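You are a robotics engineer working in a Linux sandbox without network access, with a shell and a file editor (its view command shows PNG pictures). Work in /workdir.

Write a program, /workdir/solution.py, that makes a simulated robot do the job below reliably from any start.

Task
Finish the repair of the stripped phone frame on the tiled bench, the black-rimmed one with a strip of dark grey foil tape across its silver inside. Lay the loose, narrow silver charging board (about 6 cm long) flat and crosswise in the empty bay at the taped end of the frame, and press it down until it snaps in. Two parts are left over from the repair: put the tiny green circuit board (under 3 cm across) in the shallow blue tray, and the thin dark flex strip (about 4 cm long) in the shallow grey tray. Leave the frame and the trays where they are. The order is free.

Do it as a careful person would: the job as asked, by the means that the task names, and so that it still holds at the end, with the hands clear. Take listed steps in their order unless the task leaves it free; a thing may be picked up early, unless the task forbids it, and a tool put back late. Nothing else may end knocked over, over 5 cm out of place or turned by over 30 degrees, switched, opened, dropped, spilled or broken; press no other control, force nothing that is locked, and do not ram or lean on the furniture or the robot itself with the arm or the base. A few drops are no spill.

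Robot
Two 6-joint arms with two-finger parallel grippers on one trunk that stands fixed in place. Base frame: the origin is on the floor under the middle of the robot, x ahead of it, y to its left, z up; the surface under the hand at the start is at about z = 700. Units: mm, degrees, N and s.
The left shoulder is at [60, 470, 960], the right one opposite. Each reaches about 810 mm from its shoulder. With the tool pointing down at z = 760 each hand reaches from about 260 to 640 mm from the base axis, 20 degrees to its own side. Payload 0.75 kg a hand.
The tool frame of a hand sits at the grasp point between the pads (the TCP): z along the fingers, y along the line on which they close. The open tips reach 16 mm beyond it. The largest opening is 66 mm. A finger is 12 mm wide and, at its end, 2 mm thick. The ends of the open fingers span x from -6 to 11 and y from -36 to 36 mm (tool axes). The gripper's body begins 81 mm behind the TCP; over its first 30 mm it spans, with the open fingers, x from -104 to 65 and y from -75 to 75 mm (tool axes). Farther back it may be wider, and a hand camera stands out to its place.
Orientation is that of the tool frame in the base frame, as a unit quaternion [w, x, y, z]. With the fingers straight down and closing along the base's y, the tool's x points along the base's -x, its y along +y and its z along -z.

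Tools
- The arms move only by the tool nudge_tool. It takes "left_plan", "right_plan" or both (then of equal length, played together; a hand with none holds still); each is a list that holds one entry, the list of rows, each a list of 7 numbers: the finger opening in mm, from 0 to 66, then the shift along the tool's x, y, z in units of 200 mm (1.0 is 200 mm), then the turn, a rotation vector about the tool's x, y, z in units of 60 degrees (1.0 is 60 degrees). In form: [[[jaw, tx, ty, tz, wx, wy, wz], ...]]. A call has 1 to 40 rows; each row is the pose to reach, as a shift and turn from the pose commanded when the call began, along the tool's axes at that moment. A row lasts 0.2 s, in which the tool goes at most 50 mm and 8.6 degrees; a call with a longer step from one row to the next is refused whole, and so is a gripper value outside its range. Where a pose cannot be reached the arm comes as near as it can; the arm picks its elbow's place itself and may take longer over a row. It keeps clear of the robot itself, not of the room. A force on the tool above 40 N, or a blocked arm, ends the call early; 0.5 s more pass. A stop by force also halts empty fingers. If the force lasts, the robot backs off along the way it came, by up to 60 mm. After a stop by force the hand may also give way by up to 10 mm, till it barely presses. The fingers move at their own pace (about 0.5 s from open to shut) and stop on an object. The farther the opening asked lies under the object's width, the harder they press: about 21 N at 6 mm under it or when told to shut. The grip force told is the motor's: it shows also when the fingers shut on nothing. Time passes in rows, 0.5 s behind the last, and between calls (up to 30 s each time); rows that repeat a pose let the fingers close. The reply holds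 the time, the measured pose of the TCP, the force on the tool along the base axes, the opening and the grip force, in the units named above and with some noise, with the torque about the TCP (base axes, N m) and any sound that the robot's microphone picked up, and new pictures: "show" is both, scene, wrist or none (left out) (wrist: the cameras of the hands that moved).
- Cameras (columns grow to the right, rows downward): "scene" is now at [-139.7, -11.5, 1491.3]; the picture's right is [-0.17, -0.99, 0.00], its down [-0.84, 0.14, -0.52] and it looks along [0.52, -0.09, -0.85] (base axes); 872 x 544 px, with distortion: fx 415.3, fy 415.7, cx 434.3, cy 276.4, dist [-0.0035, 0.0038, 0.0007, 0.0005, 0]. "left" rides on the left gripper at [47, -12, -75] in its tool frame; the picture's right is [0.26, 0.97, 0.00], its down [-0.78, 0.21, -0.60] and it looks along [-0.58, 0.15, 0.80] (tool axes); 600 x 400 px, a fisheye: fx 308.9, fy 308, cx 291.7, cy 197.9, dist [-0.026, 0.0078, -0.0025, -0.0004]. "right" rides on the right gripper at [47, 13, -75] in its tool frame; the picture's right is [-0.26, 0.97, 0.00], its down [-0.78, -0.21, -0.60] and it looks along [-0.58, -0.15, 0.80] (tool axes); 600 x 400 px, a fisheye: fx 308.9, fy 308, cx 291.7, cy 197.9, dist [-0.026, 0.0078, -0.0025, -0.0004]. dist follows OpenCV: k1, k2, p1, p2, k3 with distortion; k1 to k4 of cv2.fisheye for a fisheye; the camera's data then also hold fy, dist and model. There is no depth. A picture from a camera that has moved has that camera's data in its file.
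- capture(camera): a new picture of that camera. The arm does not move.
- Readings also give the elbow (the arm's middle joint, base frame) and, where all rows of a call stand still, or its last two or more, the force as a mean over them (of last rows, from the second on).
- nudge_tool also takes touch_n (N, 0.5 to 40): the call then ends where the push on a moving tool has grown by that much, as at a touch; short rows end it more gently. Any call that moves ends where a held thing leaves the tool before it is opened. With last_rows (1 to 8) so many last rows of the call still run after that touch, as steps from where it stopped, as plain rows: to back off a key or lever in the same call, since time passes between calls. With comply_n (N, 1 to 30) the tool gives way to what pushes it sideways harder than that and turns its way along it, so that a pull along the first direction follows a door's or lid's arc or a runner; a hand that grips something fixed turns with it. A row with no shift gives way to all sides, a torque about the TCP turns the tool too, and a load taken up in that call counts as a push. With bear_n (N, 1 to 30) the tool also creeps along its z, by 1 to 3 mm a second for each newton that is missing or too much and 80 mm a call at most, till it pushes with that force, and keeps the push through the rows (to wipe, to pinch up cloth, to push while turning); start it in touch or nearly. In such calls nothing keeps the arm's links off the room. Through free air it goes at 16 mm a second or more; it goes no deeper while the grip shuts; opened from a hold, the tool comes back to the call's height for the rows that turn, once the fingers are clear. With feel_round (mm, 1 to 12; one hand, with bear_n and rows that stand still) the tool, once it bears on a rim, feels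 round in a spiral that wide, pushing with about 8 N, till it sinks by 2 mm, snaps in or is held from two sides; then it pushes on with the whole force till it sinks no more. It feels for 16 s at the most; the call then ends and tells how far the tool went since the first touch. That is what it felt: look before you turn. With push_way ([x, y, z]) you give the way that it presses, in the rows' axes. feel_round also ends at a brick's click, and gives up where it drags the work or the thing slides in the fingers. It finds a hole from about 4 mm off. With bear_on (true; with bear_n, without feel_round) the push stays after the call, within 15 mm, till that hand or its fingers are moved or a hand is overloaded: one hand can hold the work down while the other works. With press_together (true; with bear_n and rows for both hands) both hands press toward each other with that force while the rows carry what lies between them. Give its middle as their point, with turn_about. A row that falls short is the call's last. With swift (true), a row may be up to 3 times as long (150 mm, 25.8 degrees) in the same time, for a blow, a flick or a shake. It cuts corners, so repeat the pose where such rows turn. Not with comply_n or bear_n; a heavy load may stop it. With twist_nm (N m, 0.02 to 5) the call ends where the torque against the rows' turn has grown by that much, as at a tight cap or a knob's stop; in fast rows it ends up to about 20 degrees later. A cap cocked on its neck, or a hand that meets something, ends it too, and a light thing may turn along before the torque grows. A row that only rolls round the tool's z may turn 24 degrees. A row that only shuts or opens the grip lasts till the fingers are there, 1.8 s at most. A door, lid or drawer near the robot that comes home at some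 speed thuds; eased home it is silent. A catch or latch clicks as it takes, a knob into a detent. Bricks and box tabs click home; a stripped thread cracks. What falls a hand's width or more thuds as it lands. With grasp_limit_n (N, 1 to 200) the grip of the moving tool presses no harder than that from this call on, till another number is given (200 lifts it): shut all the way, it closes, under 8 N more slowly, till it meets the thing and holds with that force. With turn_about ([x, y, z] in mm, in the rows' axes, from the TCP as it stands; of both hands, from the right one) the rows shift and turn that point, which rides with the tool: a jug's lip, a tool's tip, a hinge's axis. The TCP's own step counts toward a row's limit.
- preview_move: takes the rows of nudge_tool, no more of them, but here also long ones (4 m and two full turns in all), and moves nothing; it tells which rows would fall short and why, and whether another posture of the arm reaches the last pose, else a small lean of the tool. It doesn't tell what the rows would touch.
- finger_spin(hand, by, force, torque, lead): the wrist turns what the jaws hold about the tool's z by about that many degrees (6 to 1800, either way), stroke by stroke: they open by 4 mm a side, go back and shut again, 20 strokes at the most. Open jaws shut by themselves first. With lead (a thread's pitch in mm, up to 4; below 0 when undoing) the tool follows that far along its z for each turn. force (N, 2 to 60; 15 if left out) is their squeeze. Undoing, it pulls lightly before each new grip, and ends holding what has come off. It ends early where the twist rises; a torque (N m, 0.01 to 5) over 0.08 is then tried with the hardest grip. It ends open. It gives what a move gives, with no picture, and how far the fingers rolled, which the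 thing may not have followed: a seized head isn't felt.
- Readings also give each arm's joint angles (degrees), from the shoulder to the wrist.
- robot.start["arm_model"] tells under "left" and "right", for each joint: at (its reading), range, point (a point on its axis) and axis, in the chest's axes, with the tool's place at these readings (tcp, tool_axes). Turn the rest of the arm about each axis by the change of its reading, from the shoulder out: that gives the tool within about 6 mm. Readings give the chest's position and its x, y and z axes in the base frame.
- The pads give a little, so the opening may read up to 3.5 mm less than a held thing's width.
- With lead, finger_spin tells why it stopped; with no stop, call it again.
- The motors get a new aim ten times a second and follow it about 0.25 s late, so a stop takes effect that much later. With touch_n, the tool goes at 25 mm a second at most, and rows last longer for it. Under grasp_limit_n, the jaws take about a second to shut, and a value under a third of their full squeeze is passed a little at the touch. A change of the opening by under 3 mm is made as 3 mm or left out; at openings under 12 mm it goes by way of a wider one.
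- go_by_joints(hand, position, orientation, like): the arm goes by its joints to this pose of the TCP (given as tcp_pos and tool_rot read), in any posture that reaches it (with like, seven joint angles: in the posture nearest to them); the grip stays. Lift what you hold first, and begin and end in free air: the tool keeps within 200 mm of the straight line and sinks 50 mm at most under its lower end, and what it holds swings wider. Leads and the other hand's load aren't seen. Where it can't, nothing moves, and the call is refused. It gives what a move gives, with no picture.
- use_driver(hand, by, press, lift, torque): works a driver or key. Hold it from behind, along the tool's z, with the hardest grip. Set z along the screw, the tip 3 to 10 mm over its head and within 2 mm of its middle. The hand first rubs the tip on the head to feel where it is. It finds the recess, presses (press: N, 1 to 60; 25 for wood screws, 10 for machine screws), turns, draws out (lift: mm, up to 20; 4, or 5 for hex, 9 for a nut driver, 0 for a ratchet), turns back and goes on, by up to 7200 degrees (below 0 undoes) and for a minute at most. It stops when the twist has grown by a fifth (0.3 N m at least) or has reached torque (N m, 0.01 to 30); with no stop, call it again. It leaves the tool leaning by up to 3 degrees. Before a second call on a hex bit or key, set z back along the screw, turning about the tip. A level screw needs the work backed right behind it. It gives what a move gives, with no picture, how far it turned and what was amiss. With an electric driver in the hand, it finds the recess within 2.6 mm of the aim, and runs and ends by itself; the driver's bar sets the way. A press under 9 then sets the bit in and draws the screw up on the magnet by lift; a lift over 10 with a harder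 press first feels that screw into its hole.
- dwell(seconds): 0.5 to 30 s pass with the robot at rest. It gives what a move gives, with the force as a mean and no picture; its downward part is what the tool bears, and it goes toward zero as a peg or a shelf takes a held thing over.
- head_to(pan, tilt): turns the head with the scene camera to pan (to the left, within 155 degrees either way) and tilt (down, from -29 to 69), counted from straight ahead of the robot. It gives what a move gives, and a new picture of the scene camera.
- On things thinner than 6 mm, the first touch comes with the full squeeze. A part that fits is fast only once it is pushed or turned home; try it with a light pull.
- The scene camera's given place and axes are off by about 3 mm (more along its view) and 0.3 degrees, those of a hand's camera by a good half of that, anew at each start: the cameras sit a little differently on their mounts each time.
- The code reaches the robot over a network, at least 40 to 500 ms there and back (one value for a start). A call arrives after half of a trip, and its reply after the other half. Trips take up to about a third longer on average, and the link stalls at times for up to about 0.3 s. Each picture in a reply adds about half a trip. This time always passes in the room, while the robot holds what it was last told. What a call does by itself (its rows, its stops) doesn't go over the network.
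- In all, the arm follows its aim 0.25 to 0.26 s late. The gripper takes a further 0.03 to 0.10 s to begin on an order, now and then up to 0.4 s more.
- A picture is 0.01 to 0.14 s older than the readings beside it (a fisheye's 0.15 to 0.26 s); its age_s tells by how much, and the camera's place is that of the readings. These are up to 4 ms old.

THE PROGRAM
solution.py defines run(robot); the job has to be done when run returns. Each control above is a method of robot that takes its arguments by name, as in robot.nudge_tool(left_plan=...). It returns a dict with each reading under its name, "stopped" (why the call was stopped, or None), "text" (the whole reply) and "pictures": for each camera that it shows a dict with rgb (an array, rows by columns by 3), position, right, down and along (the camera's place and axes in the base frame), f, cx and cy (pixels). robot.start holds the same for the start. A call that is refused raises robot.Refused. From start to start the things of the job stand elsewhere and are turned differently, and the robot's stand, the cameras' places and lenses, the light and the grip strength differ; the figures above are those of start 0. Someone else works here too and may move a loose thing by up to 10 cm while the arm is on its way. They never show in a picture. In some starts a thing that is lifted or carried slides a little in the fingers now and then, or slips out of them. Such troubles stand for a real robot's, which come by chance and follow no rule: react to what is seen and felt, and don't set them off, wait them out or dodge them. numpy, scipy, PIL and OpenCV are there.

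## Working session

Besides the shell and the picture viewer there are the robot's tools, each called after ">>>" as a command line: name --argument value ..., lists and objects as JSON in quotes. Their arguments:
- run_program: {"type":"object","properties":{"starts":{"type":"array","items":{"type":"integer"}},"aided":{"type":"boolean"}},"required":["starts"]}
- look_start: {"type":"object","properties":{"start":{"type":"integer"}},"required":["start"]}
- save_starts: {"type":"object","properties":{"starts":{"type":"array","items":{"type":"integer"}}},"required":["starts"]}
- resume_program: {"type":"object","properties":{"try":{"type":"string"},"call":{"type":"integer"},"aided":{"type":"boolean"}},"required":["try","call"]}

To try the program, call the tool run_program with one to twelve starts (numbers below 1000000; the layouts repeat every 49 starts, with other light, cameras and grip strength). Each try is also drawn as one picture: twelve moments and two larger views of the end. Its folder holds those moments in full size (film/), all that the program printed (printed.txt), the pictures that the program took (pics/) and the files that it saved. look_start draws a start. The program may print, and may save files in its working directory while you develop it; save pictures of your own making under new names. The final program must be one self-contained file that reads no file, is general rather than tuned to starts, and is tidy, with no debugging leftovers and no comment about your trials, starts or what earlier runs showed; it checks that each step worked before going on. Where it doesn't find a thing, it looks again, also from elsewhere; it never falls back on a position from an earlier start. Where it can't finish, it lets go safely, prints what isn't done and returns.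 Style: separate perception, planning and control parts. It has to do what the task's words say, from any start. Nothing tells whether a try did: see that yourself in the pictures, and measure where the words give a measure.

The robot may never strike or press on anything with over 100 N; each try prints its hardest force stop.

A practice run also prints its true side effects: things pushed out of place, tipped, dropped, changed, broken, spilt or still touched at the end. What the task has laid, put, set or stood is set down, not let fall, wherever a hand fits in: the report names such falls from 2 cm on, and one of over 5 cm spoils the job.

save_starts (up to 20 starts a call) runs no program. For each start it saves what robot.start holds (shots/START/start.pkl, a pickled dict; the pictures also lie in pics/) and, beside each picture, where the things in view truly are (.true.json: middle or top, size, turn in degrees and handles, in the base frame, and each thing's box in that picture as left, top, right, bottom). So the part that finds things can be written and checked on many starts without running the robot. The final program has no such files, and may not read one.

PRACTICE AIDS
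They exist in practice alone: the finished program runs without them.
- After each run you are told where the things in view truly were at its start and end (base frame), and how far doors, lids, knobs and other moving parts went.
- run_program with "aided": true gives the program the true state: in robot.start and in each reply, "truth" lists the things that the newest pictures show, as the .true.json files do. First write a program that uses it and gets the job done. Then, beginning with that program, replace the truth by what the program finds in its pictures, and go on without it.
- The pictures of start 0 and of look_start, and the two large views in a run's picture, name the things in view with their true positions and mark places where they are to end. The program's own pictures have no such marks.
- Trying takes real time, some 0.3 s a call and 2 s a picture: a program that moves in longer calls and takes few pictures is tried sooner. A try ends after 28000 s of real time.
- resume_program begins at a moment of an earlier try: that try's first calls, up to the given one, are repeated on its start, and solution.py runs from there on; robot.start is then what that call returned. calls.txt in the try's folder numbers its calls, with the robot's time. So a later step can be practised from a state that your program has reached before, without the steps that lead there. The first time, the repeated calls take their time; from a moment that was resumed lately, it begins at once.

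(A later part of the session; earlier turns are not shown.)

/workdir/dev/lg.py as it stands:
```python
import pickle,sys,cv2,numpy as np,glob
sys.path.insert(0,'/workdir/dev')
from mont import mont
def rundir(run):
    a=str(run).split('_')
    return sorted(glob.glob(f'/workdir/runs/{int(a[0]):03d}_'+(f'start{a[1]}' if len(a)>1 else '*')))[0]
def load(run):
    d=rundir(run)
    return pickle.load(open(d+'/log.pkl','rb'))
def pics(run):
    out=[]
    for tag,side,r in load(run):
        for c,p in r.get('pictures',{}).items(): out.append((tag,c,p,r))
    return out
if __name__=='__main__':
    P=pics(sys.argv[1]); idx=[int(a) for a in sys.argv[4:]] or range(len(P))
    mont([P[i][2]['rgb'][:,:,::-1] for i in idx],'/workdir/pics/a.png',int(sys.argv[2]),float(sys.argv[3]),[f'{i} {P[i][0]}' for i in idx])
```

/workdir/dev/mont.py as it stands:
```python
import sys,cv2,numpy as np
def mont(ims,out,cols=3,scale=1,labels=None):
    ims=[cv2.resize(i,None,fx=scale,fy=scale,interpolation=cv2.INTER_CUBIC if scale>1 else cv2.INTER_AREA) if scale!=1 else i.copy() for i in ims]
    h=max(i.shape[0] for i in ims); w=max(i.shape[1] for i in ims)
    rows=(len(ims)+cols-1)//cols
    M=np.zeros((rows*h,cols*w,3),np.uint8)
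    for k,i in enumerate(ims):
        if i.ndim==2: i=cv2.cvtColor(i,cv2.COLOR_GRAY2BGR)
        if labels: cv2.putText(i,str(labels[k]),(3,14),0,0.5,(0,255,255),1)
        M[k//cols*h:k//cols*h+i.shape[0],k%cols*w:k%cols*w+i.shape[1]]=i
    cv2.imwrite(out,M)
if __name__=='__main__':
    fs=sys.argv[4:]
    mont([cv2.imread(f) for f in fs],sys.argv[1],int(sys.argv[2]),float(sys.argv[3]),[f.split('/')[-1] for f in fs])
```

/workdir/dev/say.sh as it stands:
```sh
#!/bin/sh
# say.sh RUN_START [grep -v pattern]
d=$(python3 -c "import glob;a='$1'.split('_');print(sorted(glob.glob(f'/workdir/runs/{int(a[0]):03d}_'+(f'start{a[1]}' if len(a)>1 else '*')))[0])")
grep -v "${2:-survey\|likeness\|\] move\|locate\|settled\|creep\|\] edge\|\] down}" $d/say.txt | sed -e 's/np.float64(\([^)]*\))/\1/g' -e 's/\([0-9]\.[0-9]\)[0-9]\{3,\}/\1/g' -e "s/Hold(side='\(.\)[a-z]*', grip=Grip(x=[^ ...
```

>>> run_program --starts '[2,9,12,15,16,17,18,49]' --aided true

```text
start 2: the program ran to its end; ended at 1156 s after 342 calls; force stops 0; side effects: none; picture: runs/038_start2/film.png
truly, at the start (base frame, mm): stripped phone frame middle [433.0, -86.0, 703.0], turned 74.0 degrees; small circuit board middle [278.0, 106.0, 701.0], turned 97.0 degrees; board tray top [479.0, 150.0, 702.0], turned -72.0 degrees; black flex strip middle [350.0, -234.0, 701.0], turned 145.0 degrees; scrap tray top [461.0, -349.0, 702.0], turned 20.0 degrees; charging board middle [370.0, 30.0, 702.0], turned -90.0 degrees; blue board tray middle [479.0, 150.0, 712.0], turned -72.0 degrees; grey scrap tray middle [461.0, -349.0, 712.0], turned 20.0 degrees; foil tape strip middle [438.0, -127.0, 702.0], turned 74.0 degrees; foil tape tail middle [419.0, -121.0, 702.0], turned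 to -0.2 degrees (shut 0.0, open 100.0); foil tape tail middle [403.0, -117.0, 702.0], turned to 0.2 degrees (shut 0.0, open 100.0); empty red can middle [566.0, 354.0, 768.0], turned -132.0 degrees; white backlight panel middle [667.0, 226.0, 713.0], turned -128.0 degrees; small ivory phone shell middle [679.0, 201.0, 709.0], turned -95.0 degrees; black phone back cover middle [709.0, 167.0, 702.0], turned -52.0 degrees; half-peeled display middle [692.0, 254.0, 712.0], turned -122.0 degrees
truly, at the end (base frame, mm): stripped phone frame middle [434.0, -86.0, 703.0], turned 74.0 degrees; small circuit board middle [247.0, 106.0, 701.0], turned -171.0 degrees; board tray top [479.0, 150.0, 702.0], turned -72.0 degrees; black flex strip middle [466.0, -354.0, 703.0], turned -156.0 degrees; scrap tray top [462.0, -349.0, 702.0], turned 20.0 degrees; empty red can middle [566.0, 354.0, 768.0], turned -132.0 degrees; grey scrap tray middle [462.0, -349.0, 712.0], turned 20.0 degrees; charging board middle [417.0, -146.0, 704.0], turned 72.0 degrees; blue board tray middle [479.0, 150.0, 712.0], turned -72.0 degrees; foil tape tail middle [420.0, -122.0, 702.0], turned to -0.2 degrees (shut 0.0, open 100.0); foil tape tail middle [405.0, -117.0, 702.0], turned to 0.2 degrees (shut 0.0, open 100.0); foil tape strip middle [439.0, -127.0, 702.0], turned 74.0 degrees; gold phone back cover middle [809.0, -318.0, 961.0], turned -147.0 degrees; white backlight panel middle [667.0, 226.0, 713.0], turned -128.0 degrees
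truly, parts that move: foil tape tail turns from 0 (shut) to 100 (open) degrees: -0.2 at the start, -0.2 to -0.2 on the way, -0.2 at the end; foil tape tail turns from 0 (shut) to 100 (open) degrees: 0.2 at the start, 0.2 to 0.2 on the way, 0.2 at the end; curved tweezers arm turns from 0 (shut) to 4 (open) degrees: -0 at the start, -0 to -0 on the way, -0 at the end; near board catch slides from 0 (shut) to 1 (open) mm: -0 at the start, -0 to 0.7 on the way, -0 at the end; far board catch slides from 0 (shut) to 1 (open) mm: -0 at the start, -0 to 0.7 on the way, -0 at the end; foil tape tail turns from 0 (shut) to 100 (open) degrees: -0.2 at the start, -0.2 to -0.2 on the way, -0.2 at the end; foil tape tail turns from 0 (shut) to 100 (open) degrees: 0.2 at the start, 0.2 to 0.2 on the way, 0.2 at the end; foil tape tail turns from 0 (shut) to 100 (open) degrees: 0.2 at the start, 0.2 to 0.2 on the way, 0.2 at the end
Not done: putting the green board in the blue tray (the green board is nowhere to be seen).

start 9: the program ran to its end; ended at 1543 s after 510 calls; force stops 0; side effects: none; picture: runs/038_start9/film.png
truly, at the start (base frame, mm): stripped phone frame middle [414.0, -119.0, 703.0], turned -32.0 degrees; small circuit board middle [335.0, 137.0, 701.0], turned -81.0 degrees; board tray top [480.0, 112.0, 702.0], turned 97.0 degrees; black flex strip middle [295.0, -322.0, 701.0], turned -153.0 degrees; scrap tray top [438.0, -385.0, 702.0], turned 14.0 degrees; blue board tray middle [480.0, 112.0, 712.0], turned 97.0 degrees; charging board middle [370.0, 30.0, 702.0], turned -90.0 degrees; grey scrap tray middle [438.0, -385.0, 712.0], turned 14.0 degrees; foil tape tail middle [392.0, -82.0, 702.0], turned to 0.2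 degrees (shut 0.0, open 100.0); foil tape tail middle [384.0, -96.0, 702.0], turned to -0.2 degrees (shut 0.0, open 100.0); foil tape strip middle [373.0, -113.0, 702.0], turned -32.0 degrees; empty red can middle [566.0, 354.0, 768.0], turned -132.0 degrees; white backlight panel middle [667.0, 226.0, 713.0], turned -128.0 degrees; small ivory phone shell middle [679.0, 201.0, 709.0], turned -95.0 degrees; black phone back cover middle [709.0, 167.0, 702.0], turned -52.0 degrees; half-peeled display middle [692.0, 254.0, 712.0], turned -122.0 degrees
truly, at the end (base frame, mm): stripped phone frame middle [417.0, -116.0, 703.0], turned -32.0 degrees; small circuit board middle [487.0, 111.0, 703.0], turned -83.0 degrees; board tray top [480.0, 112.0, 702.0], turned 97.0 degrees; black flex strip middle [441.0, -385.0, 703.0], turned -160.0 degrees; scrap tray top [439.0, -385.0, 702.0], turned 14.0 degrees; empty red can middle [566.0, 354.0, 768.0], turned -132.0 degrees; grey scrap tray middle [439.0, -385.0, 712.0], turned 14.0 degrees; foil tape strip middle [376.0, -109.0, 702.0], turned -32.0 degrees; blue board tray middle [480.0, 112.0, 712.0], turned 97.0 degrees; foil tape tail middle [387.0, -92.0, 702.0], turned to -0.2 degrees (shut 0.0, open 100.0); charging board middle [364.0, -83.0, 704.0], turned -33.0 degrees; foil tape tail middle [395.0, -79.0, 702.0], turned to 0.2 degrees (shut 0.0, open 100.0); far board catch middle [381.0, -56.0, 703.0], slid to -0.0 (shut 0.0, open 1.0); gold phone back cover middle [809.0, -318.0, 961.0], turned -147.0 degrees; white backlight panel middle [667.0, 226.0, 713.0], turned -128.0 degrees
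truly, parts that move: foil tape tail turns from 0 (shut) to 100 (open) degrees: 0.2 at the start, 0.2 to 0.2 on the way, 0.2 at the end; foil tape tail turns from 0 (shut) to 100 (open) degrees: -0.2 at the start, -0.2 to -0.2 on the way, -0.2 at the end; far board catch slides from 0 (shut) to 1 (open) mm: -0 at the start, -0 to 1.2 on the way, -0 at the end; near board catch slides from 0 (shut) to 1 (open) mm: -0 at the start, -0 to 1.2 on the way, -0 at the end; foil tape tail turns from 0 (shut) to 100 (open) degrees: -0.2 at the start, -0.2 to -0.2 on the way, -0.2 at the end; foil tape tail turns from 0 (shut) to 100 (open) degrees: 0.2 at the start, 0.2 to 0.2 on the way, 0.2 at the end; foil tape tail turns from 0 (shut) to 100 (open) degrees: -0.2 at the start, -0.2 to -0.2 on the way, -0.2 at the end; foil tape tail turns from 0 (shut) to 100 (open) degrees: 0.2 at the start, 0.2 to 0.2 on the way, 0.2 at the end
Not done: putting the charging board in the phone frame (an end of the charging board stands too high).

start 12: the program ran to its end; ended at 2265 s after 716 calls; force stops 0; side effects: none; picture: runs/038_start12/film.png
truly, at the start (base frame, mm): stripped phone frame middle [497.0, -127.0, 703.0], turned -43.0 degrees; small circuit board middle [372.0, 161.0, 701.0], turned 61.0 degrees; board tray top [550.0, 120.0, 702.0], turned -90.0 degrees; black flex strip middle [317.0, -293.0, 701.0], turned -85.0 degrees; scrap tray top [484.0, -334.0, 702.0], turned -78.0 degrees; grey scrap tray middle [484.0, -334.0, 712.0], turned -78.0 degrees; foil tape strip middle [458.0, -113.0, 702.0], turned -43.0 degrees; foil tape tail middle [472.0, -98.0, 702.0], turned to -0.2 degrees (shut 0.0, open 100.0); foil tape tail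 middle [483.0, -87.0, 702.0], turned to 0.2 degrees (shut 0.0, open 100.0); charging board middle [420.0, 30.0, 702.0], turned -90.0 degrees; blue board tray middle [550.0, 120.0, 712.0], turned -90.0 degrees; narrow charger lead tip middle [643.0, -543.0, 703.0], turned 179.0 degrees; gold phone back cover middle [859.0, -318.0, 961.0], turned -147.0 degrees; dark phone frame middle [871.0, -342.0, 955.0], turned -152.0 degrees; wide charger lead tip middle [709.0, -518.0, 703.0], turned 135.0 degrees; empty red can middle [616.0, 354.0, 768.0], turned -132.0 degrees
truly, at the end (base frame, mm): stripped phone frame middle [497.0, -128.0, 703.0], turned -43.0 degrees; small circuit board middle [297.0, 153.0, 701.0], turned -171.0 degrees; board tray top [550.0, 120.0, 702.0], turned -90.0 degrees; black flex strip middle [477.0, -335.0, 703.0], turned -159.0 degrees; scrap tray top [487.0, -333.0, 702.0], turned -78.0 degrees; grey scrap tray middle [487.0, -333.0, 712.0], turned -78.0 degrees; empty red can middle [616.0, 354.0, 768.0], turned -132.0 degrees; foil tape strip middle [458.0, -113.0, 702.0], turned -43.0 degrees; charging board middle [451.0, -85.0, 704.0], turned -44.0 degrees; foil tape tail middle [472.0, -99.0, 702.0], turned to -0.2 degrees (shut 0.0, open 100.0); foil tape tail middle [483.0, -87.0, 702.0], turned to 0.2 degrees (shut 0.0, open 100.0); blue board tray middle [550.0, 120.0, 712.0], turned -90.0 degrees
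truly, parts that move: foil tape tail turns from 0 (shut) to 100 (open) degrees: -0.2 at the start, -0.2 to -0.2 on the way, -0.2 at the end; foil tape tail turns from 0 (shut) to 100 (open) degrees: 0.2 at the start, 0.2 to 0.2 on the way, 0.2 at the end; far board catch slides from 0 (shut) to 1 (open) mm: -0 at the start, -0 to 1 on the way, -0 at the end; near board catch slides from 0 (shut) to 1 (open) mm: -0 at the start, -0 to 1 on the way, -0 at the end; foil tape tail turns from 0 (shut) to 100 (open) degrees: 0.2 at the start, 0.2 to 0.2 on the way, 0.2 at the end; foil tape tail turns from 0 (shut) to 100 (open) degrees: -0.2 at the start, -0.2 to -0.2 on the way, -0.2 at the end; foil tape tail turns from 0 (shut) to 100 (open) degrees: -0.2 at the start, -0.2 to -0.2 on the way, -0.2 at the end; foil tape tail turns from 0 (shut) to 100 (open) degrees: 0.2 at the start, 0.2 to 0.2 on the way, 0.2 at the end
Not done: putting the charging board in the phone frame (an end of the charging board stands too high).
Not done: putting the green board in the blue tray (the green board is nowhere to be seen).

start 15: the program ran to its end; ended at 651 s after 248 calls; force stops 0; side effects: none; picture: runs/038_start15/film.png
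truly, at the start (base frame, mm): stripped phone frame middle [381.0, -30.0, 703.0], turned 8.0 degrees; small circuit board middle [320.0, 182.0, 701.0], turned 50.0 degrees; board tray top [474.0, 194.0, 702.0], turned -85.0 degrees; black flex strip middle [375.0, -238.0, 701.0], turned -36.0 degrees; scrap tray top [436.0, -359.0, 702.0], turned 166.0 degrees; grey scrap tray middle [436.0, -359.0, 712.0], turned 166.0 degrees; blue board tray middle [474.0, 194.0, 712.0], turned -85.0 degrees; charging board middle [370.0, 30.0, 702.0], turned -90.0 degrees; foil tape tail middle [341.0, -15.0, 702.0], turned to 0.2 degrees (shut 0.0, open 100.0); foil tape tail middle [343.0, -31.0, 702.0], turned to -0.2 degrees (shut 0.0, open 100.0); gold phone back cover middle [809.0, -318.0, 961.0], turned -147.0 degrees; foil tape strip middle [346.0, -51.0, 702.0], turned 8.0 degrees; dark phone frame middle [821.0, -342.0, 955.0], turned -152.0 degrees; empty red can middle [566.0, 354.0, 768.0], turned -132.0 degrees; narrow charger lead tip middle [593.0, -543.0, 703.0], turned 179.0 degrees; wide charger lead tip middle [659.0, -518.0, 703.0], turned 135.0 degrees
truly, at the end (base frame, mm): stripped phone frame middle [381.0, -30.0, 703.0], turned 8.0 degrees; small circuit board middle [477.0, 197.0, 703.0], turned -177.0 degrees; board tray top [475.0, 193.0, 702.0], turned -85.0 degrees; black flex strip middle [436.0, -360.0, 703.0], turned 23.0 degrees; scrap tray top [438.0, -359.0, 702.0], turned 166.0 degrees; empty red can middle [566.0, 354.0, 768.0], turned -132.0 degrees; blue board tray middle [475.0, 193.0, 712.0], turned -85.0 degrees; grey scrap tray middle [438.0, -359.0, 712.0], turned 166.0 degrees; foil tape strip middle [346.0, -51.0, 702.0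], turned 8.0 degrees; charging board middle [319.0, -39.0, 704.0], turned 8.0 degrees; foil tape tail middle [343.0, -31.0, 702.0], turned to -0.2 degrees (shut 0.0, open 100.0); foil tape tail middle [341.0, -15.0, 702.0], turned to 0.2 degrees (shut 0.0, open 100.0); gold phone back cover middle [809.0, -318.0, 961.0], turned -147.0 degrees; white backlight panel middle [667.0, 226.0, 713.0], turned -128.0 degrees
truly, parts that move: foil tape tail turns from 0 (shut) to 100 (open) degrees: 0.2 at the start, 0.2 to 0.2 on the way, 0.2 at the end; foil tape tail turns from 0 (shut) to 100 (open) degrees: -0.2 at the start, -0.2 to -0.2 on the way, -0.2 at the end; curved tweezers arm turns from 0 (shut) to 4 (open) degrees: -0 at the start, -0 to -0 on the way, -0 at the end; far board catch slides from 0 (shut) to 1 (open) mm: -0 at the start, -0 to 0.7 on the way, -0 at the end; near board catch slides from 0 (shut) to 1 (open) mm: -0 at the start, -0 to 0.7 on the way, -0 at the end; foil tape tail turns from 0 (shut) to 100 (open) degrees: 0.2 at the start, 0.2 to 0.2 on the way, 0.2 at the end; foil tape tail turns from 0 (shut) to 100 (open) degrees: -0.2 at the start, -0.2 to -0.2 on the way, -0.2 at the end; foil tape tail turns from 0 (shut) to 100 (open) degrees: 0.2 at the start, 0.2 to 0.2 on the way, 0.2 at the end

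start 16: the program ran to its end; ended at 631 s after 261 calls; force stops 0; side effects: none; picture: runs/038_start16/film.png
truly, at the start (base frame, mm): stripped phone frame middle [486.0, -24.0, 703.0], turned 6.0 degrees; small circuit board middle [346.0, 166.0, 701.0], turned 157.0 degrees; board tray top [536.0, 229.0, 702.0], turned -97.0 degrees; black flex strip middle [329.0, -174.0, 701.0], turned 145.0 degrees; scrap tray top [519.0, -283.0, 702.0], turned -62.0 degrees; charging board middle [420.0, 130.0, 702.0], turned -90.0 degrees; foil tape strip middle [450.0, -44.0, 702.0], turned 6.0 degrees; foil tape tail middle [448.0, -24.0, 702.0], turned to -0.2 degrees (shut 0.0, open 100.0); foil tape tail middle [446.0, -8.0, 702.0], turned to 0.2 degrees (shut 0.0, open 100.0); blue board tray middle [536.0, 229.0, 712.0], turned -97.0 degrees; grey scrap tray middle [519.0, -283.0, 712.0], turned -62.0 degrees; empty red can middle [616.0, 454.0, 768.0], turned -132.0 degrees
truly, at the end (base frame, mm): stripped phone frame middle [487.0, -23.0, 703.0], turned 6.0 degrees; small circuit board middle [550.0, 235.0, 703.0], turned -84.0 degrees; board tray top [536.0, 229.0, 702.0], turned -97.0 degrees; black flex strip middle [527.0, -283.0, 703.0], turned -158.0 degrees; scrap tray top [520.0, -283.0, 702.0], turned -62.0 degrees; grey scrap tray middle [520.0, -283.0, 712.0], turned -62.0 degrees; blue board tray middle [536.0, 229.0, 712.0], turned -97.0 degrees; foil tape strip middle [451.0, -43.0, 702.0], turned 6.0 degrees; charging board middle [425.0, -29.0, 704.0], turned 6.0 degrees; empty red can middle [616.0, 454.0, 768.0], turned -132.0 degrees; foil tape tail middle [449.0, -23.0, 702.0], turned to -0.2 degrees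 (shut 0.0, open 100.0); foil tape tail middle [447.0, -7.0, 702.0], turned to 0.2 degrees (shut 0.0, open 100.0)
truly, parts that move: foil tape tail turns from 0 (shut) to 100 (open) degrees: -0.2 at the start, -0.2 to -0.2 on the way, -0.2 at the end; foil tape tail turns from 0 (shut) to 100 (open) degrees: 0.2 at the start, 0.2 to 0.2 on the way, 0.2 at the end; far board catch slides from 0 (shut) to 1 (open) mm: -0 at the start, -0 to -0 on the way, -0 at the end; near board catch slides from 0 (shut) to 1 (open) mm: -0 at the start, -0 to -0 on the way, -0 at the end; foil tape tail turns from 0 (shut) to 100 (open) degrees: -0.2 at the start, -0.2 to -0.2 on the way, -0.2 at the end; foil tape tail turns from 0 (shut) to 100 (open) degrees: 0.2 at the start, 0.2 to 0.2 on the way, 0.2 at the end; foil tape tail turns from 0 (shut) to 100 (open) degrees: -0.2 at the start, -0.2 to -0.2 on the way, -0.2 at the end; foil tape tail turns from 0 (shut) to 100 (open) degrees: -0.2 at the start, -0.2 to -0.2 on the way, -0.2 at the end

start 17: the program ran to its end; ended at 1576 s after 512 calls; force stops 0; side effects: none; picture: runs/038_start17/film.png
truly, at the start (base frame, mm): stripped phone frame middle [381.0, -132.0, 703.0], turned 69.0 degrees; small circuit board middle [302.0, 67.0, 701.0], turned 31.0 degrees; board tray top [499.0, 102.0, 702.0], turned -86.0 degrees; black flex strip middle [272.0, -223.0, 701.0], turned -119.0 degrees; scrap tray top [451.0, -376.0, 702.0], turned -166.0 degrees; grey scrap tray middle [451.0, -376.0, 712.0], turned -166.0 degrees; charging board middle [370.0, 30.0, 702.0], turned -90.0 degrees; blue board tray middle [499.0, 102.0, 712.0], turned -86.0 degrees; near board catch middle [388.0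, -202.0, 703.0], slid to -0.0 (shut 0.0, open 1.0); foil tape strip middle [382.0, -173.0, 702.0], turned 69.0 degrees; foil tape tail middle [363.0, -166.0, 702.0], turned to -0.2 degrees (shut 0.0, open 100.0); far board catch middle [329.0, -179.0, 703.0], slid to -0.0 (shut 0.0, open 1.0); foil tape tail middle [349.0, -160.0, 702.0], turned to 0.2 degrees (shut 0.0, open 100.0); narrow charger lead tip middle [593.0, -543.0, 703.0], turned 179.0 degrees; empty red can middle [566.0, 354.0, 768.0], turned -132.0 degrees; wide charger lead tip middle [659.0, -518.0, 703.0], turned 135.0 degrees
truly, at the end (base frame, mm): stripped phone frame middle [382.0, -133.0, 703.0], turned 68.0 degrees; small circuit board middle [246.0, 56.0, 701.0], turned -168.0 degrees; board tray top [499.0, 102.0, 702.0], turned -86.0 degrees; black flex strip middle [447.0, -368.0, 703.0], turned -157.0 degrees; scrap tray top [451.0, -376.0, 702.0], turned -166.0 degrees; empty red can middle [566.0, 354.0, 768.0], turned -132.0 degrees; charging board middle [359.0, -191.0, 704.0], turned 68.0 degrees; foil tape strip middle [383.0, -174.0, 702.0], turned 68.0 degrees; foil tape tail middle [364.0, -167.0, 702.0], turned to -0.2 degrees (shut 0.0, open 100.0); foil tape tail middle [349.0, -161.0, 702.0], turned to 0.2 degrees (shut 0.0, open 100.0); grey scrap tray middle [451.0, -376.0, 712.0], turned -166.0 degrees; blue board tray middle [499.0, 102.0, 712.0], turned -86.0 degrees; gold phone back cover middle [809.0, -318.0, 961.0], turned -147.0 degrees
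truly, parts that move: near board catch slides from 0 (shut) to 1 (open) mm: -0 at the start, -0 to 0.6 on the way, -0 at the end; foil tape tail turns from 0 (shut) to 100 (open) degrees: -0.2 at the start, -0.2 to -0.2 on the way, -0.2 at the end; far board catch slides from 0 (shut) to 1 (open) mm: -0 at the start, -0 to -0 on the way, -0 at the end; foil tape tail turns from 0 (shut) to 100 (open) degrees: 0.2 at the start, 0.2 to 0.2 on the way, 0.2 at the end; foil tape tail turns from 0 (shut) to 100 (open) degrees: 0.2 at the start, 0.2 to 0.2 on the way, 0.2 at the end; foil tape tail turns from 0 (shut) to 100 (open) degrees: -0.2 at the start, -0.2 to -0.2 on the way, -0.2 at the end; foil tape tail turns from 0 (shut) to 100 (open) degrees: -0.2 at the start, -0.2 to -0.2 on the way, -0.2 at the end; foil tape tail turns from 0 (shut) to 100 (open) degrees: 0.2 at the start, 0.2 to 0.2 on the way, 0.2 at the end
Not done: putting the green board in the blue tray (the green board is nowhere to be seen).

start 18: the program ran to its end; ended at 917 s after 380 calls; force stops 0; side effects: none; picture: runs/038_start18/film.png
truly, at the start (base frame, mm): stripped phone frame middle [420.0, -69.0, 703.0], turned -103.0 degrees; small circuit board middle [335.0, 198.0, 701.0], turned 52.0 degrees; board tray top [463.0, 188.0, 702.0], turned 87.0 degrees; black flex strip middle [292.0, -241.0, 701.0], turned 9.0 degrees; scrap tray top [474.0, -348.0, 702.0], turned -93.0 degrees; blue board tray middle [463.0, 188.0, 712.0], turned 87.0 degrees; charging board middle [370.0, 30.0, 702.0], turned -90.0 degrees; foil tape strip middle [413.0, -28.0, 702.0], turned -103.0 degrees; foil tape tail middle [433.0, -33.0, 702.0], turned to -0.2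 degrees (shut 0.0, open 100.0); foil tape tail middle [448.0, -37.0, 702.0], turned to 0.2 degrees (shut 0.0, open 100.0); grey scrap tray middle [474.0, -348.0, 712.0], turned -93.0 degrees; empty red can middle [566.0, 354.0, 768.0], turned -132.0 degrees; white backlight panel middle [667.0, 226.0, 713.0], turned -128.0 degrees; small ivory phone shell middle [679.0, 201.0, 709.0], turned -95.0 degrees; black phone back cover middle [709.0, 167.0, 702.0], turned -52.0 degrees; half-peeled display middle [692.0, 254.0, 712.0], turned -122.0 degrees
truly, at the end (base frame, mm): stripped phone frame middle [416.0, -74.0, 703.0], turned -103.0 degrees; small circuit board middle [467.0, 187.0, 703.0], turned -173.0 degrees; board tray top [463.0, 188.0, 702.0], turned 87.0 degrees; black flex strip middle [475.0, -346.0, 703.0], turned 23.0 degrees; scrap tray top [476.0, -348.0, 702.0], turned -93.0 degrees; empty red can middle [566.0, 354.0, 768.0], turned -132.0 degrees; blue board tray middle [463.0, 188.0, 712.0], turned 87.0 degrees; grey scrap tray middle [476.0, -348.0, 712.0], turned -93.0 degrees; foil tape tail middle [429.0, -37.0, 702.0], turned to -0.2 degrees (shut 0.0, open 100.0); foil tape tail middle [444.0, -41.0, 702.0], turned to 0.2 degrees (shut 0.0, open 100.0); foil tape strip middle [409.0, -33.0, 702.0], turned -103.0 degrees; far board catch middle [461.0, -20.0, 703.0], slid to -0.0 (shut 0.0, open 1.0); charging board middle [430.0, -13.0, 704.0], turned -104.0 degrees; gold phone back cover middle [809.0, -318.0, 961.0], turned -147.0 degrees
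truly, parts that move: foil tape tail turns from 0 (shut) to 100 (open) degrees: -0.2 at the start, -0.2 to -0.2 on the way, -0.2 at the end; foil tape tail turns from 0 (shut) to 100 (open) degrees: 0.2 at the start, 0.2 to 0.2 on the way, 0.2 at the end; near board catch slides from 0 (shut) to 1 (open) mm: -0 at the start, -0 to 0.8 on the way, -0 at the end; far board catch slides from 0 (shut) to 1 (open) mm: -0 at the start, -0 to 0.5 on the way, -0 at the end; foil tape tail turns from 0 (shut) to 100 (open) degrees: -0.2 at the start, -0.2 to -0.2 on the way, -0.2 at the end; foil tape tail turns from 0 (shut) to 100 (open) degrees: -0.2 at the start, -0.2 to -0.2 on the way, -0.2 at the end; foil tape tail turns from 0 (shut) to 100 (open) degrees: 0.2 at the start, 0.2 to 0.2 on the way, 0.2 at the end; foil tape tail turns from 0 (shut) to 100 (open) degrees: 0.2 at the start, 0.2 to 0.2 on the way, 0.2 at the end

start 49: the program ran to its end; ended at 637 s after 271 calls; force stops 0; side effects: none; picture: runs/038_start49/film.png
truly, at the start (base frame, mm): stripped phone frame middle [500.0, 3.0, 703.0], turned -2.0 degrees; small circuit board middle [363.0, 246.0, 701.0], turned -124.0 degrees; board tray top [494.0, 214.0, 702.0], turned -76.0 degrees; black flex strip middle [433.0, -221.0, 701.0], turned 90.0 degrees; scrap tray top [589.0, -258.0, 702.0], turned 62.0 degrees; blue board tray middle [494.0, 214.0, 712.0], turned -76.0 degrees; charging board middle [470.0, 80.0, 702.0], turned -90.0 degrees; foil tape tail middle [463.0, 24.0, 702.0], turned to 0.2 degrees (shut 0.0, open 100.0); foil tape tail middle [462.0, 8.0, 702.0], turned to -0.2 degrees (shut 0.0, open 100.0); foil tape strip middle [461.0, -11.0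, 702.0], turned -2.0 degrees; empty red can middle [666.0, 404.0, 768.0], turned -132.0 degrees; grey scrap tray middle [589.0, -258.0, 712.0], turned 62.0 degrees; white backlight panel middle [767.0, 276.0, 713.0], turned -128.0 degrees; small ivory phone shell middle [779.0, 251.0, 709.0], turned -95.0 degrees; white tablet back cover middle [781.0, 322.0, 707.0], turned -89.0 degrees; half-peeled display middle [792.0, 304.0, 712.0], turned -122.0 degrees
truly, at the end (base frame, mm): stripped phone frame middle [501.0, 2.0, 703.0], turned -1.0 degrees; small circuit board middle [506.0, 226.0, 703.0], turned -173.0 degrees; board tray top [494.0, 214.0, 702.0], turned -76.0 degrees; black flex strip middle [584.0, -290.0, 703.0], turned -97.0 degrees; scrap tray top [589.0, -258.0, 702.0], turned 62.0 degrees; blue board tray middle [494.0, 214.0, 712.0], turned -76.0 degrees; grey scrap tray middle [589.0, -258.0, 712.0], turned 62.0 degrees; empty red can middle [666.0, 404.0, 768.0], turned -132.0 degrees; foil tape tail middle [464.0, 23.0, 702.0], turned to 0.2 degrees (shut 0.0, open 100.0); foil tape strip middle [463.0, -13.0, 702.0], turned -1.0 degrees; charging board middle [439.0, 4.0, 704.0], turned -2.0 degrees; foil tape tail middle [463.0, 7.0, 702.0], turned to -0.2 degrees (shut 0.0, open 100.0)
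truly, parts that move: foil tape tail turns from 0 (shut) to 100 (open) degrees: 0.2 at the start, 0.2 to 0.2 on the way, 0.2 at the end; foil tape tail turns from 0 (shut) to 100 (open) degrees: -0.2 at the start, -0.2 to -0.2 on the way, -0.2 at the end; far board catch slides from 0 (shut) to 1 (open) mm: -0 at the start, -0 to 0.2 on the way, -0 at the end; near board catch slides from 0 (shut) to 1 (open) mm: -0 at the start, -0 to -0 on the way, -0 at the end; foil tape tail turns from 0 (shut) to 100 (open) degrees: 0.2 at the start, 0.2 to 0.2 on the way, 0.2 at the end; foil tape tail turns from 0 (shut) to 100 (open) degrees: -0.2 at the start, -0.2 to -0.2 on the way, -0.2 at the end; foil tape tail turns from 0 (shut) to 100 (open) degrees: -0.2 at the start, -0.2 to -0.2 on the way, -0.2 at the end; foil tape tail turns from 0 (shut) to 100 (open) degrees: 0.2 at the start, 0.2 to 0.2 on the way, 0.2 at the end
```

```bash
cd /workdir; for s in 2 17; do echo == $s; dev/say.sh 38_$s 'survey\|\] move\|settled\|creep\|\] down' > /tmp/s.txt; n=$(grep -an "TROUBLE" /tmp/s.txt | head -1 | cut -d: -f1); sed -n "$((n-9)),$((n+7))p" /tmp/s.txt | cut -c1-140; done; for s in 9 12; do echo == $s;  dev/say.sh 38_$s | grep -a "SOUND\|pressed\|on end" | head -11 | sed 's/\[(.*//' | cut -c1-140; done; for s in 15 16 18 49; do dev/say.sh 38_$s | grep -a "TROUBLE"; done
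```

```text
== 2
[189] touch z -0.11
[190] shoved green board(245.0,101.3,181.9) err(-2.0,-4.7,-1)
[192] edge 0.82 235.23 0.82 240.13 -0.0
[192] likeness green board [(0.86, 245, 101, 183), (0.36, 243, 101, 41), (0.27, 240, 109, 18), (0.26, 248, 110, 53)]
[192] locate 0 green board(245.3,101.2,182.7) seen 0.64 matched 0.81 [2.48 1.56 2.09] [0.41 0.89 0.64]
[192] saw green board(245.3,101.2,182.7) err(-1.7,-4.8,-0)
[192] edge 0.82 235.23 0.82 240.13 -0.0
[192] EDGE 240.13 lean -12.0 inside 5.18 T(247.0,106.0,701.0,y-177,t0)
[202] BITE [-1.03 1.4 -3.05 0.29 0.05 -0.13] [-1.8 3.1 4. ] T(247.0,106.0,701.0,y-177,t0)
[202] TROUBLE Trouble("the fingers do not get down beside the bench's edge")
[206] likeness green board [(0.65, 242, 99, 183), (0.3, 222, -28, 0), (0.3, 206, 22, 0), (0.29, 227, 197, 266)]
[206] locate 0 green board(242.7,99.5,182.0) seen 1.0 matched 0.62 [2.54 1.59 1.82] [2.46 1.27 1.29]
[206] likeness green board [(0.36, 242, 100, 148), (0.35, 206, 19, 6), (0.34, 222, -25, 0), (0.33, 206, 25, 266)]
[206] locate 0 green board(242.7,99.5,182.0) seen 1.0 matched 0.62 [2.54 1.59 1.82] [2.46 1.27 1.29]
[211] likeness green board [(0.29, 229, -424, 266), (0.28, 376, -371, 289), (0.28, 229, -416, 266), (0.26, 227, -396, 354)]
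[211] locate 0 green board(300.0,-320.0,0.0) seen 1.0 matched 0.0 [-0.98 0.91 -0.39] [3.22 1.99 1.5 ]
[211] likeness green board [(0.35, 374, -373, 24), (0.35, 227, -426, 6), (0.34, 227, -400, 0), (0.34, 228, -390, 260)]
== 17
[13] likeness charging board [(0.61, 373, 24, 0), (0.36, 373, 24, 182), (0.0, 366, 17, 0), (0.0, 366, 17, 0)]
[13] locate 0 charging board(372.9,24.1,0.3) seen 0.94 matched 0.82 [-2.72 0.12 -2.88] [0.13 0.34 0.33]
[13] saw charging board(372.9,24.1,0.3) err(2.9,-5.9,0)
[22] likeness charging board [(0.59, 373, 23, 0), (0.37, 374, 23, 182), (0.0, 366, 17, 0), (0.0, 366, 17, 0)]
[22] locate 0 charging board(373.1,23.8,0.3) seen 0.84 matched 0.82 [-2.76 -0.06 -2.85] [0.13 0.33 0.29]
[22] saw charging board(373.1,23.8,0.3) err(3.1,-6.2,0)
[24] pinch 703.73
[26] pinch 703.43
[28] grip 1.8 0.1 T(369.0,30.0,702.0,y-1,t0)
[28] TROUBLE Trouble('the fingers do not hold the charging board')
[35] likeness charging board [(0.57, 371, 37, 353), (0.4, 395, -61, 336), (0.38, 291, 51, 178), (0.38, 299, 36, 357)]
[35] locate 0 charging board(372.8,36.9,353.9) seen 1.0 matched 0.88 [-2.65 0.15 -1.68] [1.74 1.63 0.85]
[37] likeness charging board [(0.59, 371, 37, 353), (0.44, 495, -2, 357), (0.43, 242, 18, 264), (0.42, 495, -2, 178)]
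[37] locate 0 charging board(371.2,35.8,354.2) seen 1.0 matched 0.86 [ 0.5 -0.07 -0.83] [0.9 1.09 0.61]
[37] found charging board(371.2,35.8,354.2) ['err(2.2,5.8,-5)', 'err(2.2,5.8,-5)']
[37] inspect [ 67.37 -213. -1.5 ] -163.05
[37] PLAN 7.01 False r g90.0 w8.2, flip=0.0, lean=15) charging board(350.9,-186.7,157.3)
== 9
[41] SOUND ['heard: snap']
[42] pressed [ 1.13 1.35 -0.27 0.79 -1.03 -0.2 ] [3.5 1.9 2.3] T -0.8 -0.6 z[702.0, 706.0] yaw-1.0 tilt0 
[54] on end r g90.0 w0.0, flip=0.0, lean=5) -49.0 0.0 -0.38 2.07 [-3.05 -4.69 7.29] T 0.6 0.1 z[702.0, 706.0] yaw-1.0 tilt0 
[58] pressed end 2.07 [-1.25 -1.82] [2.6 2.5 0.9] T 0.6 0.1 z[702.0, 706.0] yaw-1.0 tilt0 
[68] on end r g90.0 w0.0, flip=0.0, lean=5) 49.0 0.0 -0.13 0.34 [-3.42 -4.41 4.91] T 0.1 1.0 z[702.0, 706.0] yaw-2.0 tilt0 
[72] pressed end -0.15 [-1. -1.] [6.2 7.7 1.8] T 0.1 1.0 z[701.0, 706.0] yaw-2.0 tilt1 
[82] on end r g90.0 w0.0, flip=0.0, lean=5) -49.0 0.0 -0.27 1.67 [-3.4 -3.94 7.32] T -0.8 -0.6 z[702.0, 706.0] yaw-1.0 tilt0 
[86] pressed end 1.77 [-0.79 -1.3 ] [1.4 2. 2.5] T -0.8 -0.6 z[702.0, 706.0] yaw-1.0 tilt0 
[205] on end r g0.0 w0.0, flip=0.0, lean=0) -49.0 0.0 -0.06 1.43 [-1.35 -2.24 7.09] T 0.1 -0.1 z[702.0, 706.0] yaw-1.0 tilt0 
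[209] pressed end 1.63 [-0.69 -0.91] [-0.1 0.5 4.1] T 0.1 -0.1 z[702.0, 706.0] yaw-1.0 tilt0 
[220] on end r g0.0 w0.0, flip=0.0, lean=0) 25.5 26.0 0.43 0.36 [0.61 0.21 3.83] T 0.1 -0.1 z[702.0, 706.0] yaw-1.0 tilt0 
== 12
[123] SOUND ['heard: snap']
[124] pressed [-0.17 0.59 0.14 0.17 -0.01 0.13] [-1.8 -2.2 1.9] T -0.5 0.1 z[702.0, 706.0] yaw-1.0 tilt0 []
[143] on end r g90.0 w0.0, flip=0.0, lean=5) -49.0 0.0 0.49 1.76 [-6.86 -6.95 4.88] T -0.5 1.2 z[702.0, 706.0] yaw-1.0 tilt0 
[147] pressed end 1.76 [-1.11 -0.95] [6.2 6.5 2.9] T -0.5 1.2 z[702.0, 706.0] yaw-1.0 tilt0 
[161] on end r g0.0 w0.0, flip=0.0, lean=10) 25.5 26.0 1.68 1.45 [-2.35 -1.97 3.1 ] T -0.5 -1.3 z[702.0, 706.0] yaw0.0 tilt0 
[165] pressed end 1.54 [-0.27 -0.15] [7.5 8.1 1.3] T -0.5 0.1 z[702.0, 706.0] yaw0.0 tilt0 
[189] on end r g0.0 w0.0, flip=0.0, lean=10) -49.0 0.0 0.87 0.75 [-0.22 -0.61 5.57] T 0.2 -0.7 z[702.0, 706.0] yaw-1.0 tilt0 
[194] pressed end 0.34 [-0.45 0.33] [5.1 4.2 4.9] T 0.2 -0.7 z[701.0, 706.0] yaw-1.0 tilt1 
[203] on end r g0.0 w0.0, flip=0.0, lean=10) 25.5 26.0 1.52 1.54 [-1.12 -1.22 2.36] T 0.2 -0.7 z[702.0, 706.0] yaw-1.0 tilt0 
[208] pressed end 1.24 [-1.37 -0.38] [15.1 13.9 1.4] T -0.5 0.1 z[702.0, 706.0] yaw-1.0 tilt0 
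[341] on end r g0.0 w0.0, flip=0.0, lean=0) -49.0 0.0 0.14 1.92 [-2.47 -3.12 5.81] T -0.5 0.1 z[702.0, 706.0] yaw-1.0 tilt0 
[89] TROUBLE Lost('the phone frame is not where it was')
[116] TROUBLE Lost('the phone frame is not where it was')
[143] TROUBLE Lost('the phone frame is not where it was')
[168] TROUBLE Lost('the phone frame is not where it was')
[308] TROUBLE Lost('the green board is not where it was')
[317] TROUBLE Lost('the green board is not where it was')
```

```bash
cd /workdir/dev; python3 - <<'EOF'
from S import *
ims=[]
def crop(run,i,x0,y0,x1,y1):
    L=load(run); p=list(L[i][2]['pictures'].values())[0]['rgb'][:,:,::-1]
    return cv2.resize(p[y0:y1,x0:x1],(780,int(780*(y1-y0)/(x1-x0))),interpolation=cv2.INTER_CUBIC)
a=crop('37_10',13,215,50,415,150); b=crop('38_17',21,190,60,410,170); c=crop('38_17',12,190,40,410,150)
L=load('38_2'); d=L[191][2]['pictures']['left']['rgb'][:,:,::-1]; d=cv2.resize(d[:300],(780,390),interpolation=cv2.INTER_CUBIC)
cv2.imwrite('/workdir/pics/a.png',np.vstack([np.hstack([a,b]),np.hstack([c,d])]))
EOF
cd ..; for d in runs/03[0-8]*; do grep -a -A12 "SOUND" $d/say.txt | grep -a "SOUND\|pressed\|on end" | head -3 | sed -e 's/.*SOUND/S/' -e 's/.* T [-0-9. ]* z/z/' -e "s/\[(.*//" | tr '\n' ' '; echo $d; done | grep -a "^S" | cut -c1-150
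```

```text
S ['heard: snap'] z[701.0, 706.0] yaw0.0 tilt3  runs/030_start3
S ['heard: snap'] z[701.0, 706.0] yaw0.0 tilt4  runs/030_start4
S ['heard: snap'] z[701.0, 706.0] yaw0.0 tilt1  runs/032_start3
S ['heard: snap'] z[701.0, 706.0] yaw1.0 tilt0  z[701.0, 706.0] yaw1.0 tilt0  runs/035_start4
S ['heard: snap'] z[702.0, 706.0] yaw1.0 tilt0 [] runs/037_start10
S ['heard: snap'] z[702.0, 706.0] yaw0.0 tilt0 [] z[701.0, 706.0] yaw0.0 tilt1 [] runs/037_start11
S ['heard: snap'] z[702.0, 706.0] yaw1.0 tilt0  runs/037_start13
S ['heard: snap'] z[701.0, 706.0] yaw0.0 tilt2 [] runs/037_start5
S ['heard: snap'] z[702.0, 706.0] yaw-1.0 tilt0 [] z[701.0, 706.0] yaw-1.0 tilt0 [] runs/037_start7
S ['heard: snap'] z[702.0, 706.0] yaw1.0 tilt0 [] runs/037_start8
S ['heard: snap'] z[702.0, 706.0] yaw-1.0 tilt0 [] runs/038_start12
S ['heard: snap'] z[702.0, 706.0] yaw-1.0 tilt0 [] runs/038_start15
S ['heard: snap'] z[702.0, 706.0] yaw0.0 tilt0 [] z[701.0, 706.0] yaw0.0 tilt1 [] runs/038_start16
S ['heard: snap'] z[701.0, 707.0] yaw1.0 tilt4 [] runs/038_start17
S ['heard: snap'] z[702.0, 706.0] yaw-1.0 tilt0 [] runs/038_start18
S ['heard: snap'] z[702.0, 706.0] yaw-2.0 tilt0  runs/038_start2
S ['heard: snap'] z[702.0, 706.0] yaw-1.0 tilt0 [] runs/038_start49
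S ['heard: snap'] z[702.0, 706.0] yaw-1.0 tilt0  runs/038_start9
```

View /workdir/pics/a.png

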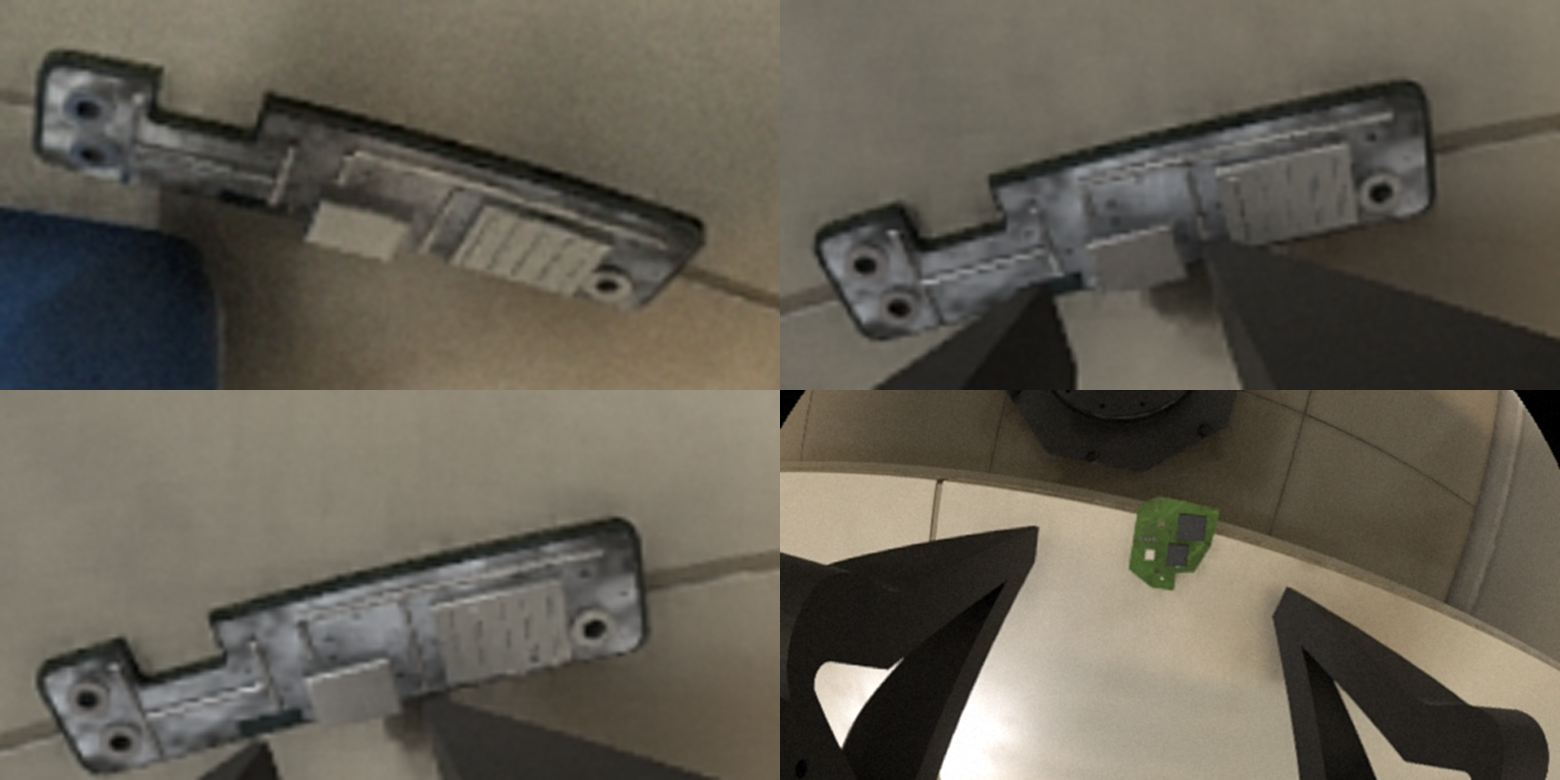

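```bash
cd /workdir; for s in 12 17 18 49; do echo == $s; dev/say.sh 38_$s 'survey\|\] move\|settled\|creep\|\] down' > /tmp/s.txt; grep -a -B2 "TROUBLE" /tmp/s.txt | grep -av "^--\|too high\|pressed end\|\] press \|nowhere" | awk '!/likeness|locate/ || ++n<=5' | cut -c1-150 | head -12; done
```

```text
== 12
[32] track (array([ 0.2 , 0.5 , 0.23, -1.16, -0.55, -0.34]), 0.7, 0.8)
[34] STOPPED stopped in row 7 (right hand): the held thing left the tool; the commanded pose is now the measured one
[35] TROUBLE Trouble('the right arm was stopped: stopped in row 7 (right hand): the held thing left the tool; the commanded pose is now the measured o
[66] track (array([ 0.38, -1.33, 0.07, -1.39, 0.33, 1.38]), 0.8, 0.7)
[67] STOPPED stopped in row 5 (right hand): the held thing left the tool; the commanded pose is now the measured one
[68] TROUBLE Trouble('the right arm was stopped: stopped in row 5 (right hand): the held thing left the tool; the commanded pose is now the measured o
[254] likeness charging board [(0.31, 611, 271, 10), (0.3, 587, 215, 178), (0.3, 590, 215, 357), (0.28, 573, 216, 178)]
[254] locate 0 charging board(480.0,320.0,0.0) seen 1.0 matched 0.0 [-3.7 5.51 -1.55] [6.22 2.84 2.94]
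[300] likeness charging board [(0.31, 608, 278, 333), (0.3, 587, 215, 357), (0.29, 586, 215, 178), (0.28, 570, 216, 178)]
[300] locate 0 charging board(480.0,320.0,0.0) seen 1.0 matched 0.0 [-3.7 5.51 -1.55] [8.87 3.97 4.04]
[556] EDGE 288.15 lean -12.0 inside 5.87 T(297.0,153.0,701.0,y-177,t0)
[574] BITE [-1.99 0. -3.48 -0.03 -0.12 -0.44] [-3.3 7.7 7.6] T(297.0,153.0,701.0,y-177,t0)
== 17
[26] pinch 703.43
[28] grip 1.8 0.1 T(369.0,30.0,702.0,y-1,t0)
[28] TROUBLE Trouble('the fingers do not hold the charging board')
[57] track (array([ 2.29, -0.25, 0.18, -1.2 , 0.47, 0.03]), 0.8, 0.8)
[59] STOPPED stopped in row 33 (right hand): the held thing left the tool; the commanded pose is now the measured one
[60] TROUBLE Trouble('the right arm was stopped: stopped in row 33 (right hand): the held thing left the tool; the commanded pose is now the measured 
[332] EDGE 243.62 lean -12.0 inside 4.64 T(246.0,56.0,701.0,y-174,t0)
[350] BITE [-2.63 0.87 -2.42 -0.05 0.42 -0.18] [-5.7 11.7 2. ] T(246.0,56.0,701.0,y-174,t0)
[350] TROUBLE Trouble("the fingers do not get down beside the bench's edge")
[383] likeness green board [(0.34, 585, 312, 94), (0.31, 585, 311, 236), (0.3, 582, 312, 354), (0.3, 586, 298, 94)]
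[383] locate 1 green board(478.6,319.5,0.0) seen 1.0 matched 0.02 [ 1.74 -2.07 2.02] [6.72 2.63 2.59]
[415] likeness green board [(0.36, 586, 312, 94), (0.34, 583, 312, 354), (0.32, 584, 311, 236), (0.29, 586, 303, 94)]
== 18
[89] likeness phone frame [(0.34, 426, -77, 266), (0.32, 426, -77, 86), (0.0, 402, -99, 0), (0.0, 402, -99, 0)]
[89] locate 0 phone frame(427.7,-75.6,263.4) seen 0.4 matched 0.69 [2.45 4.09 1.01] [0.43 0.52 0.47]
[89] TROUBLE Lost('the phone frame is not where it was')
[116] likeness phone frame [(0.35, 426, -78, 266), (0.32, 426, -78, 86), (0.0, 402, -100, 0), (0.0, 402, -100, 0)]
[116] locate 0 phone frame(424.2,-77.3,263.6) seen 0.37 matched 0.95 [7.44 4.01 1.44] [0.47 0.3 0.47]
[116] TROUBLE Lost('the phone frame is not where it was')
[143] likeness phone frame [(0.35, 426, -78, 266), (0.32, 424, -78, 86), (0.0, 402, -100, 0), (0.0, 402, -100, 0)]
[143] TROUBLE Lost('the phone frame is not where it was')
[168] TROUBLE Lost('the phone frame is not where it was')
[308] TROUBLE Lost('the green board is not where it was')
[317] TROUBLE Lost('the green board is not where it was')
== 49
```

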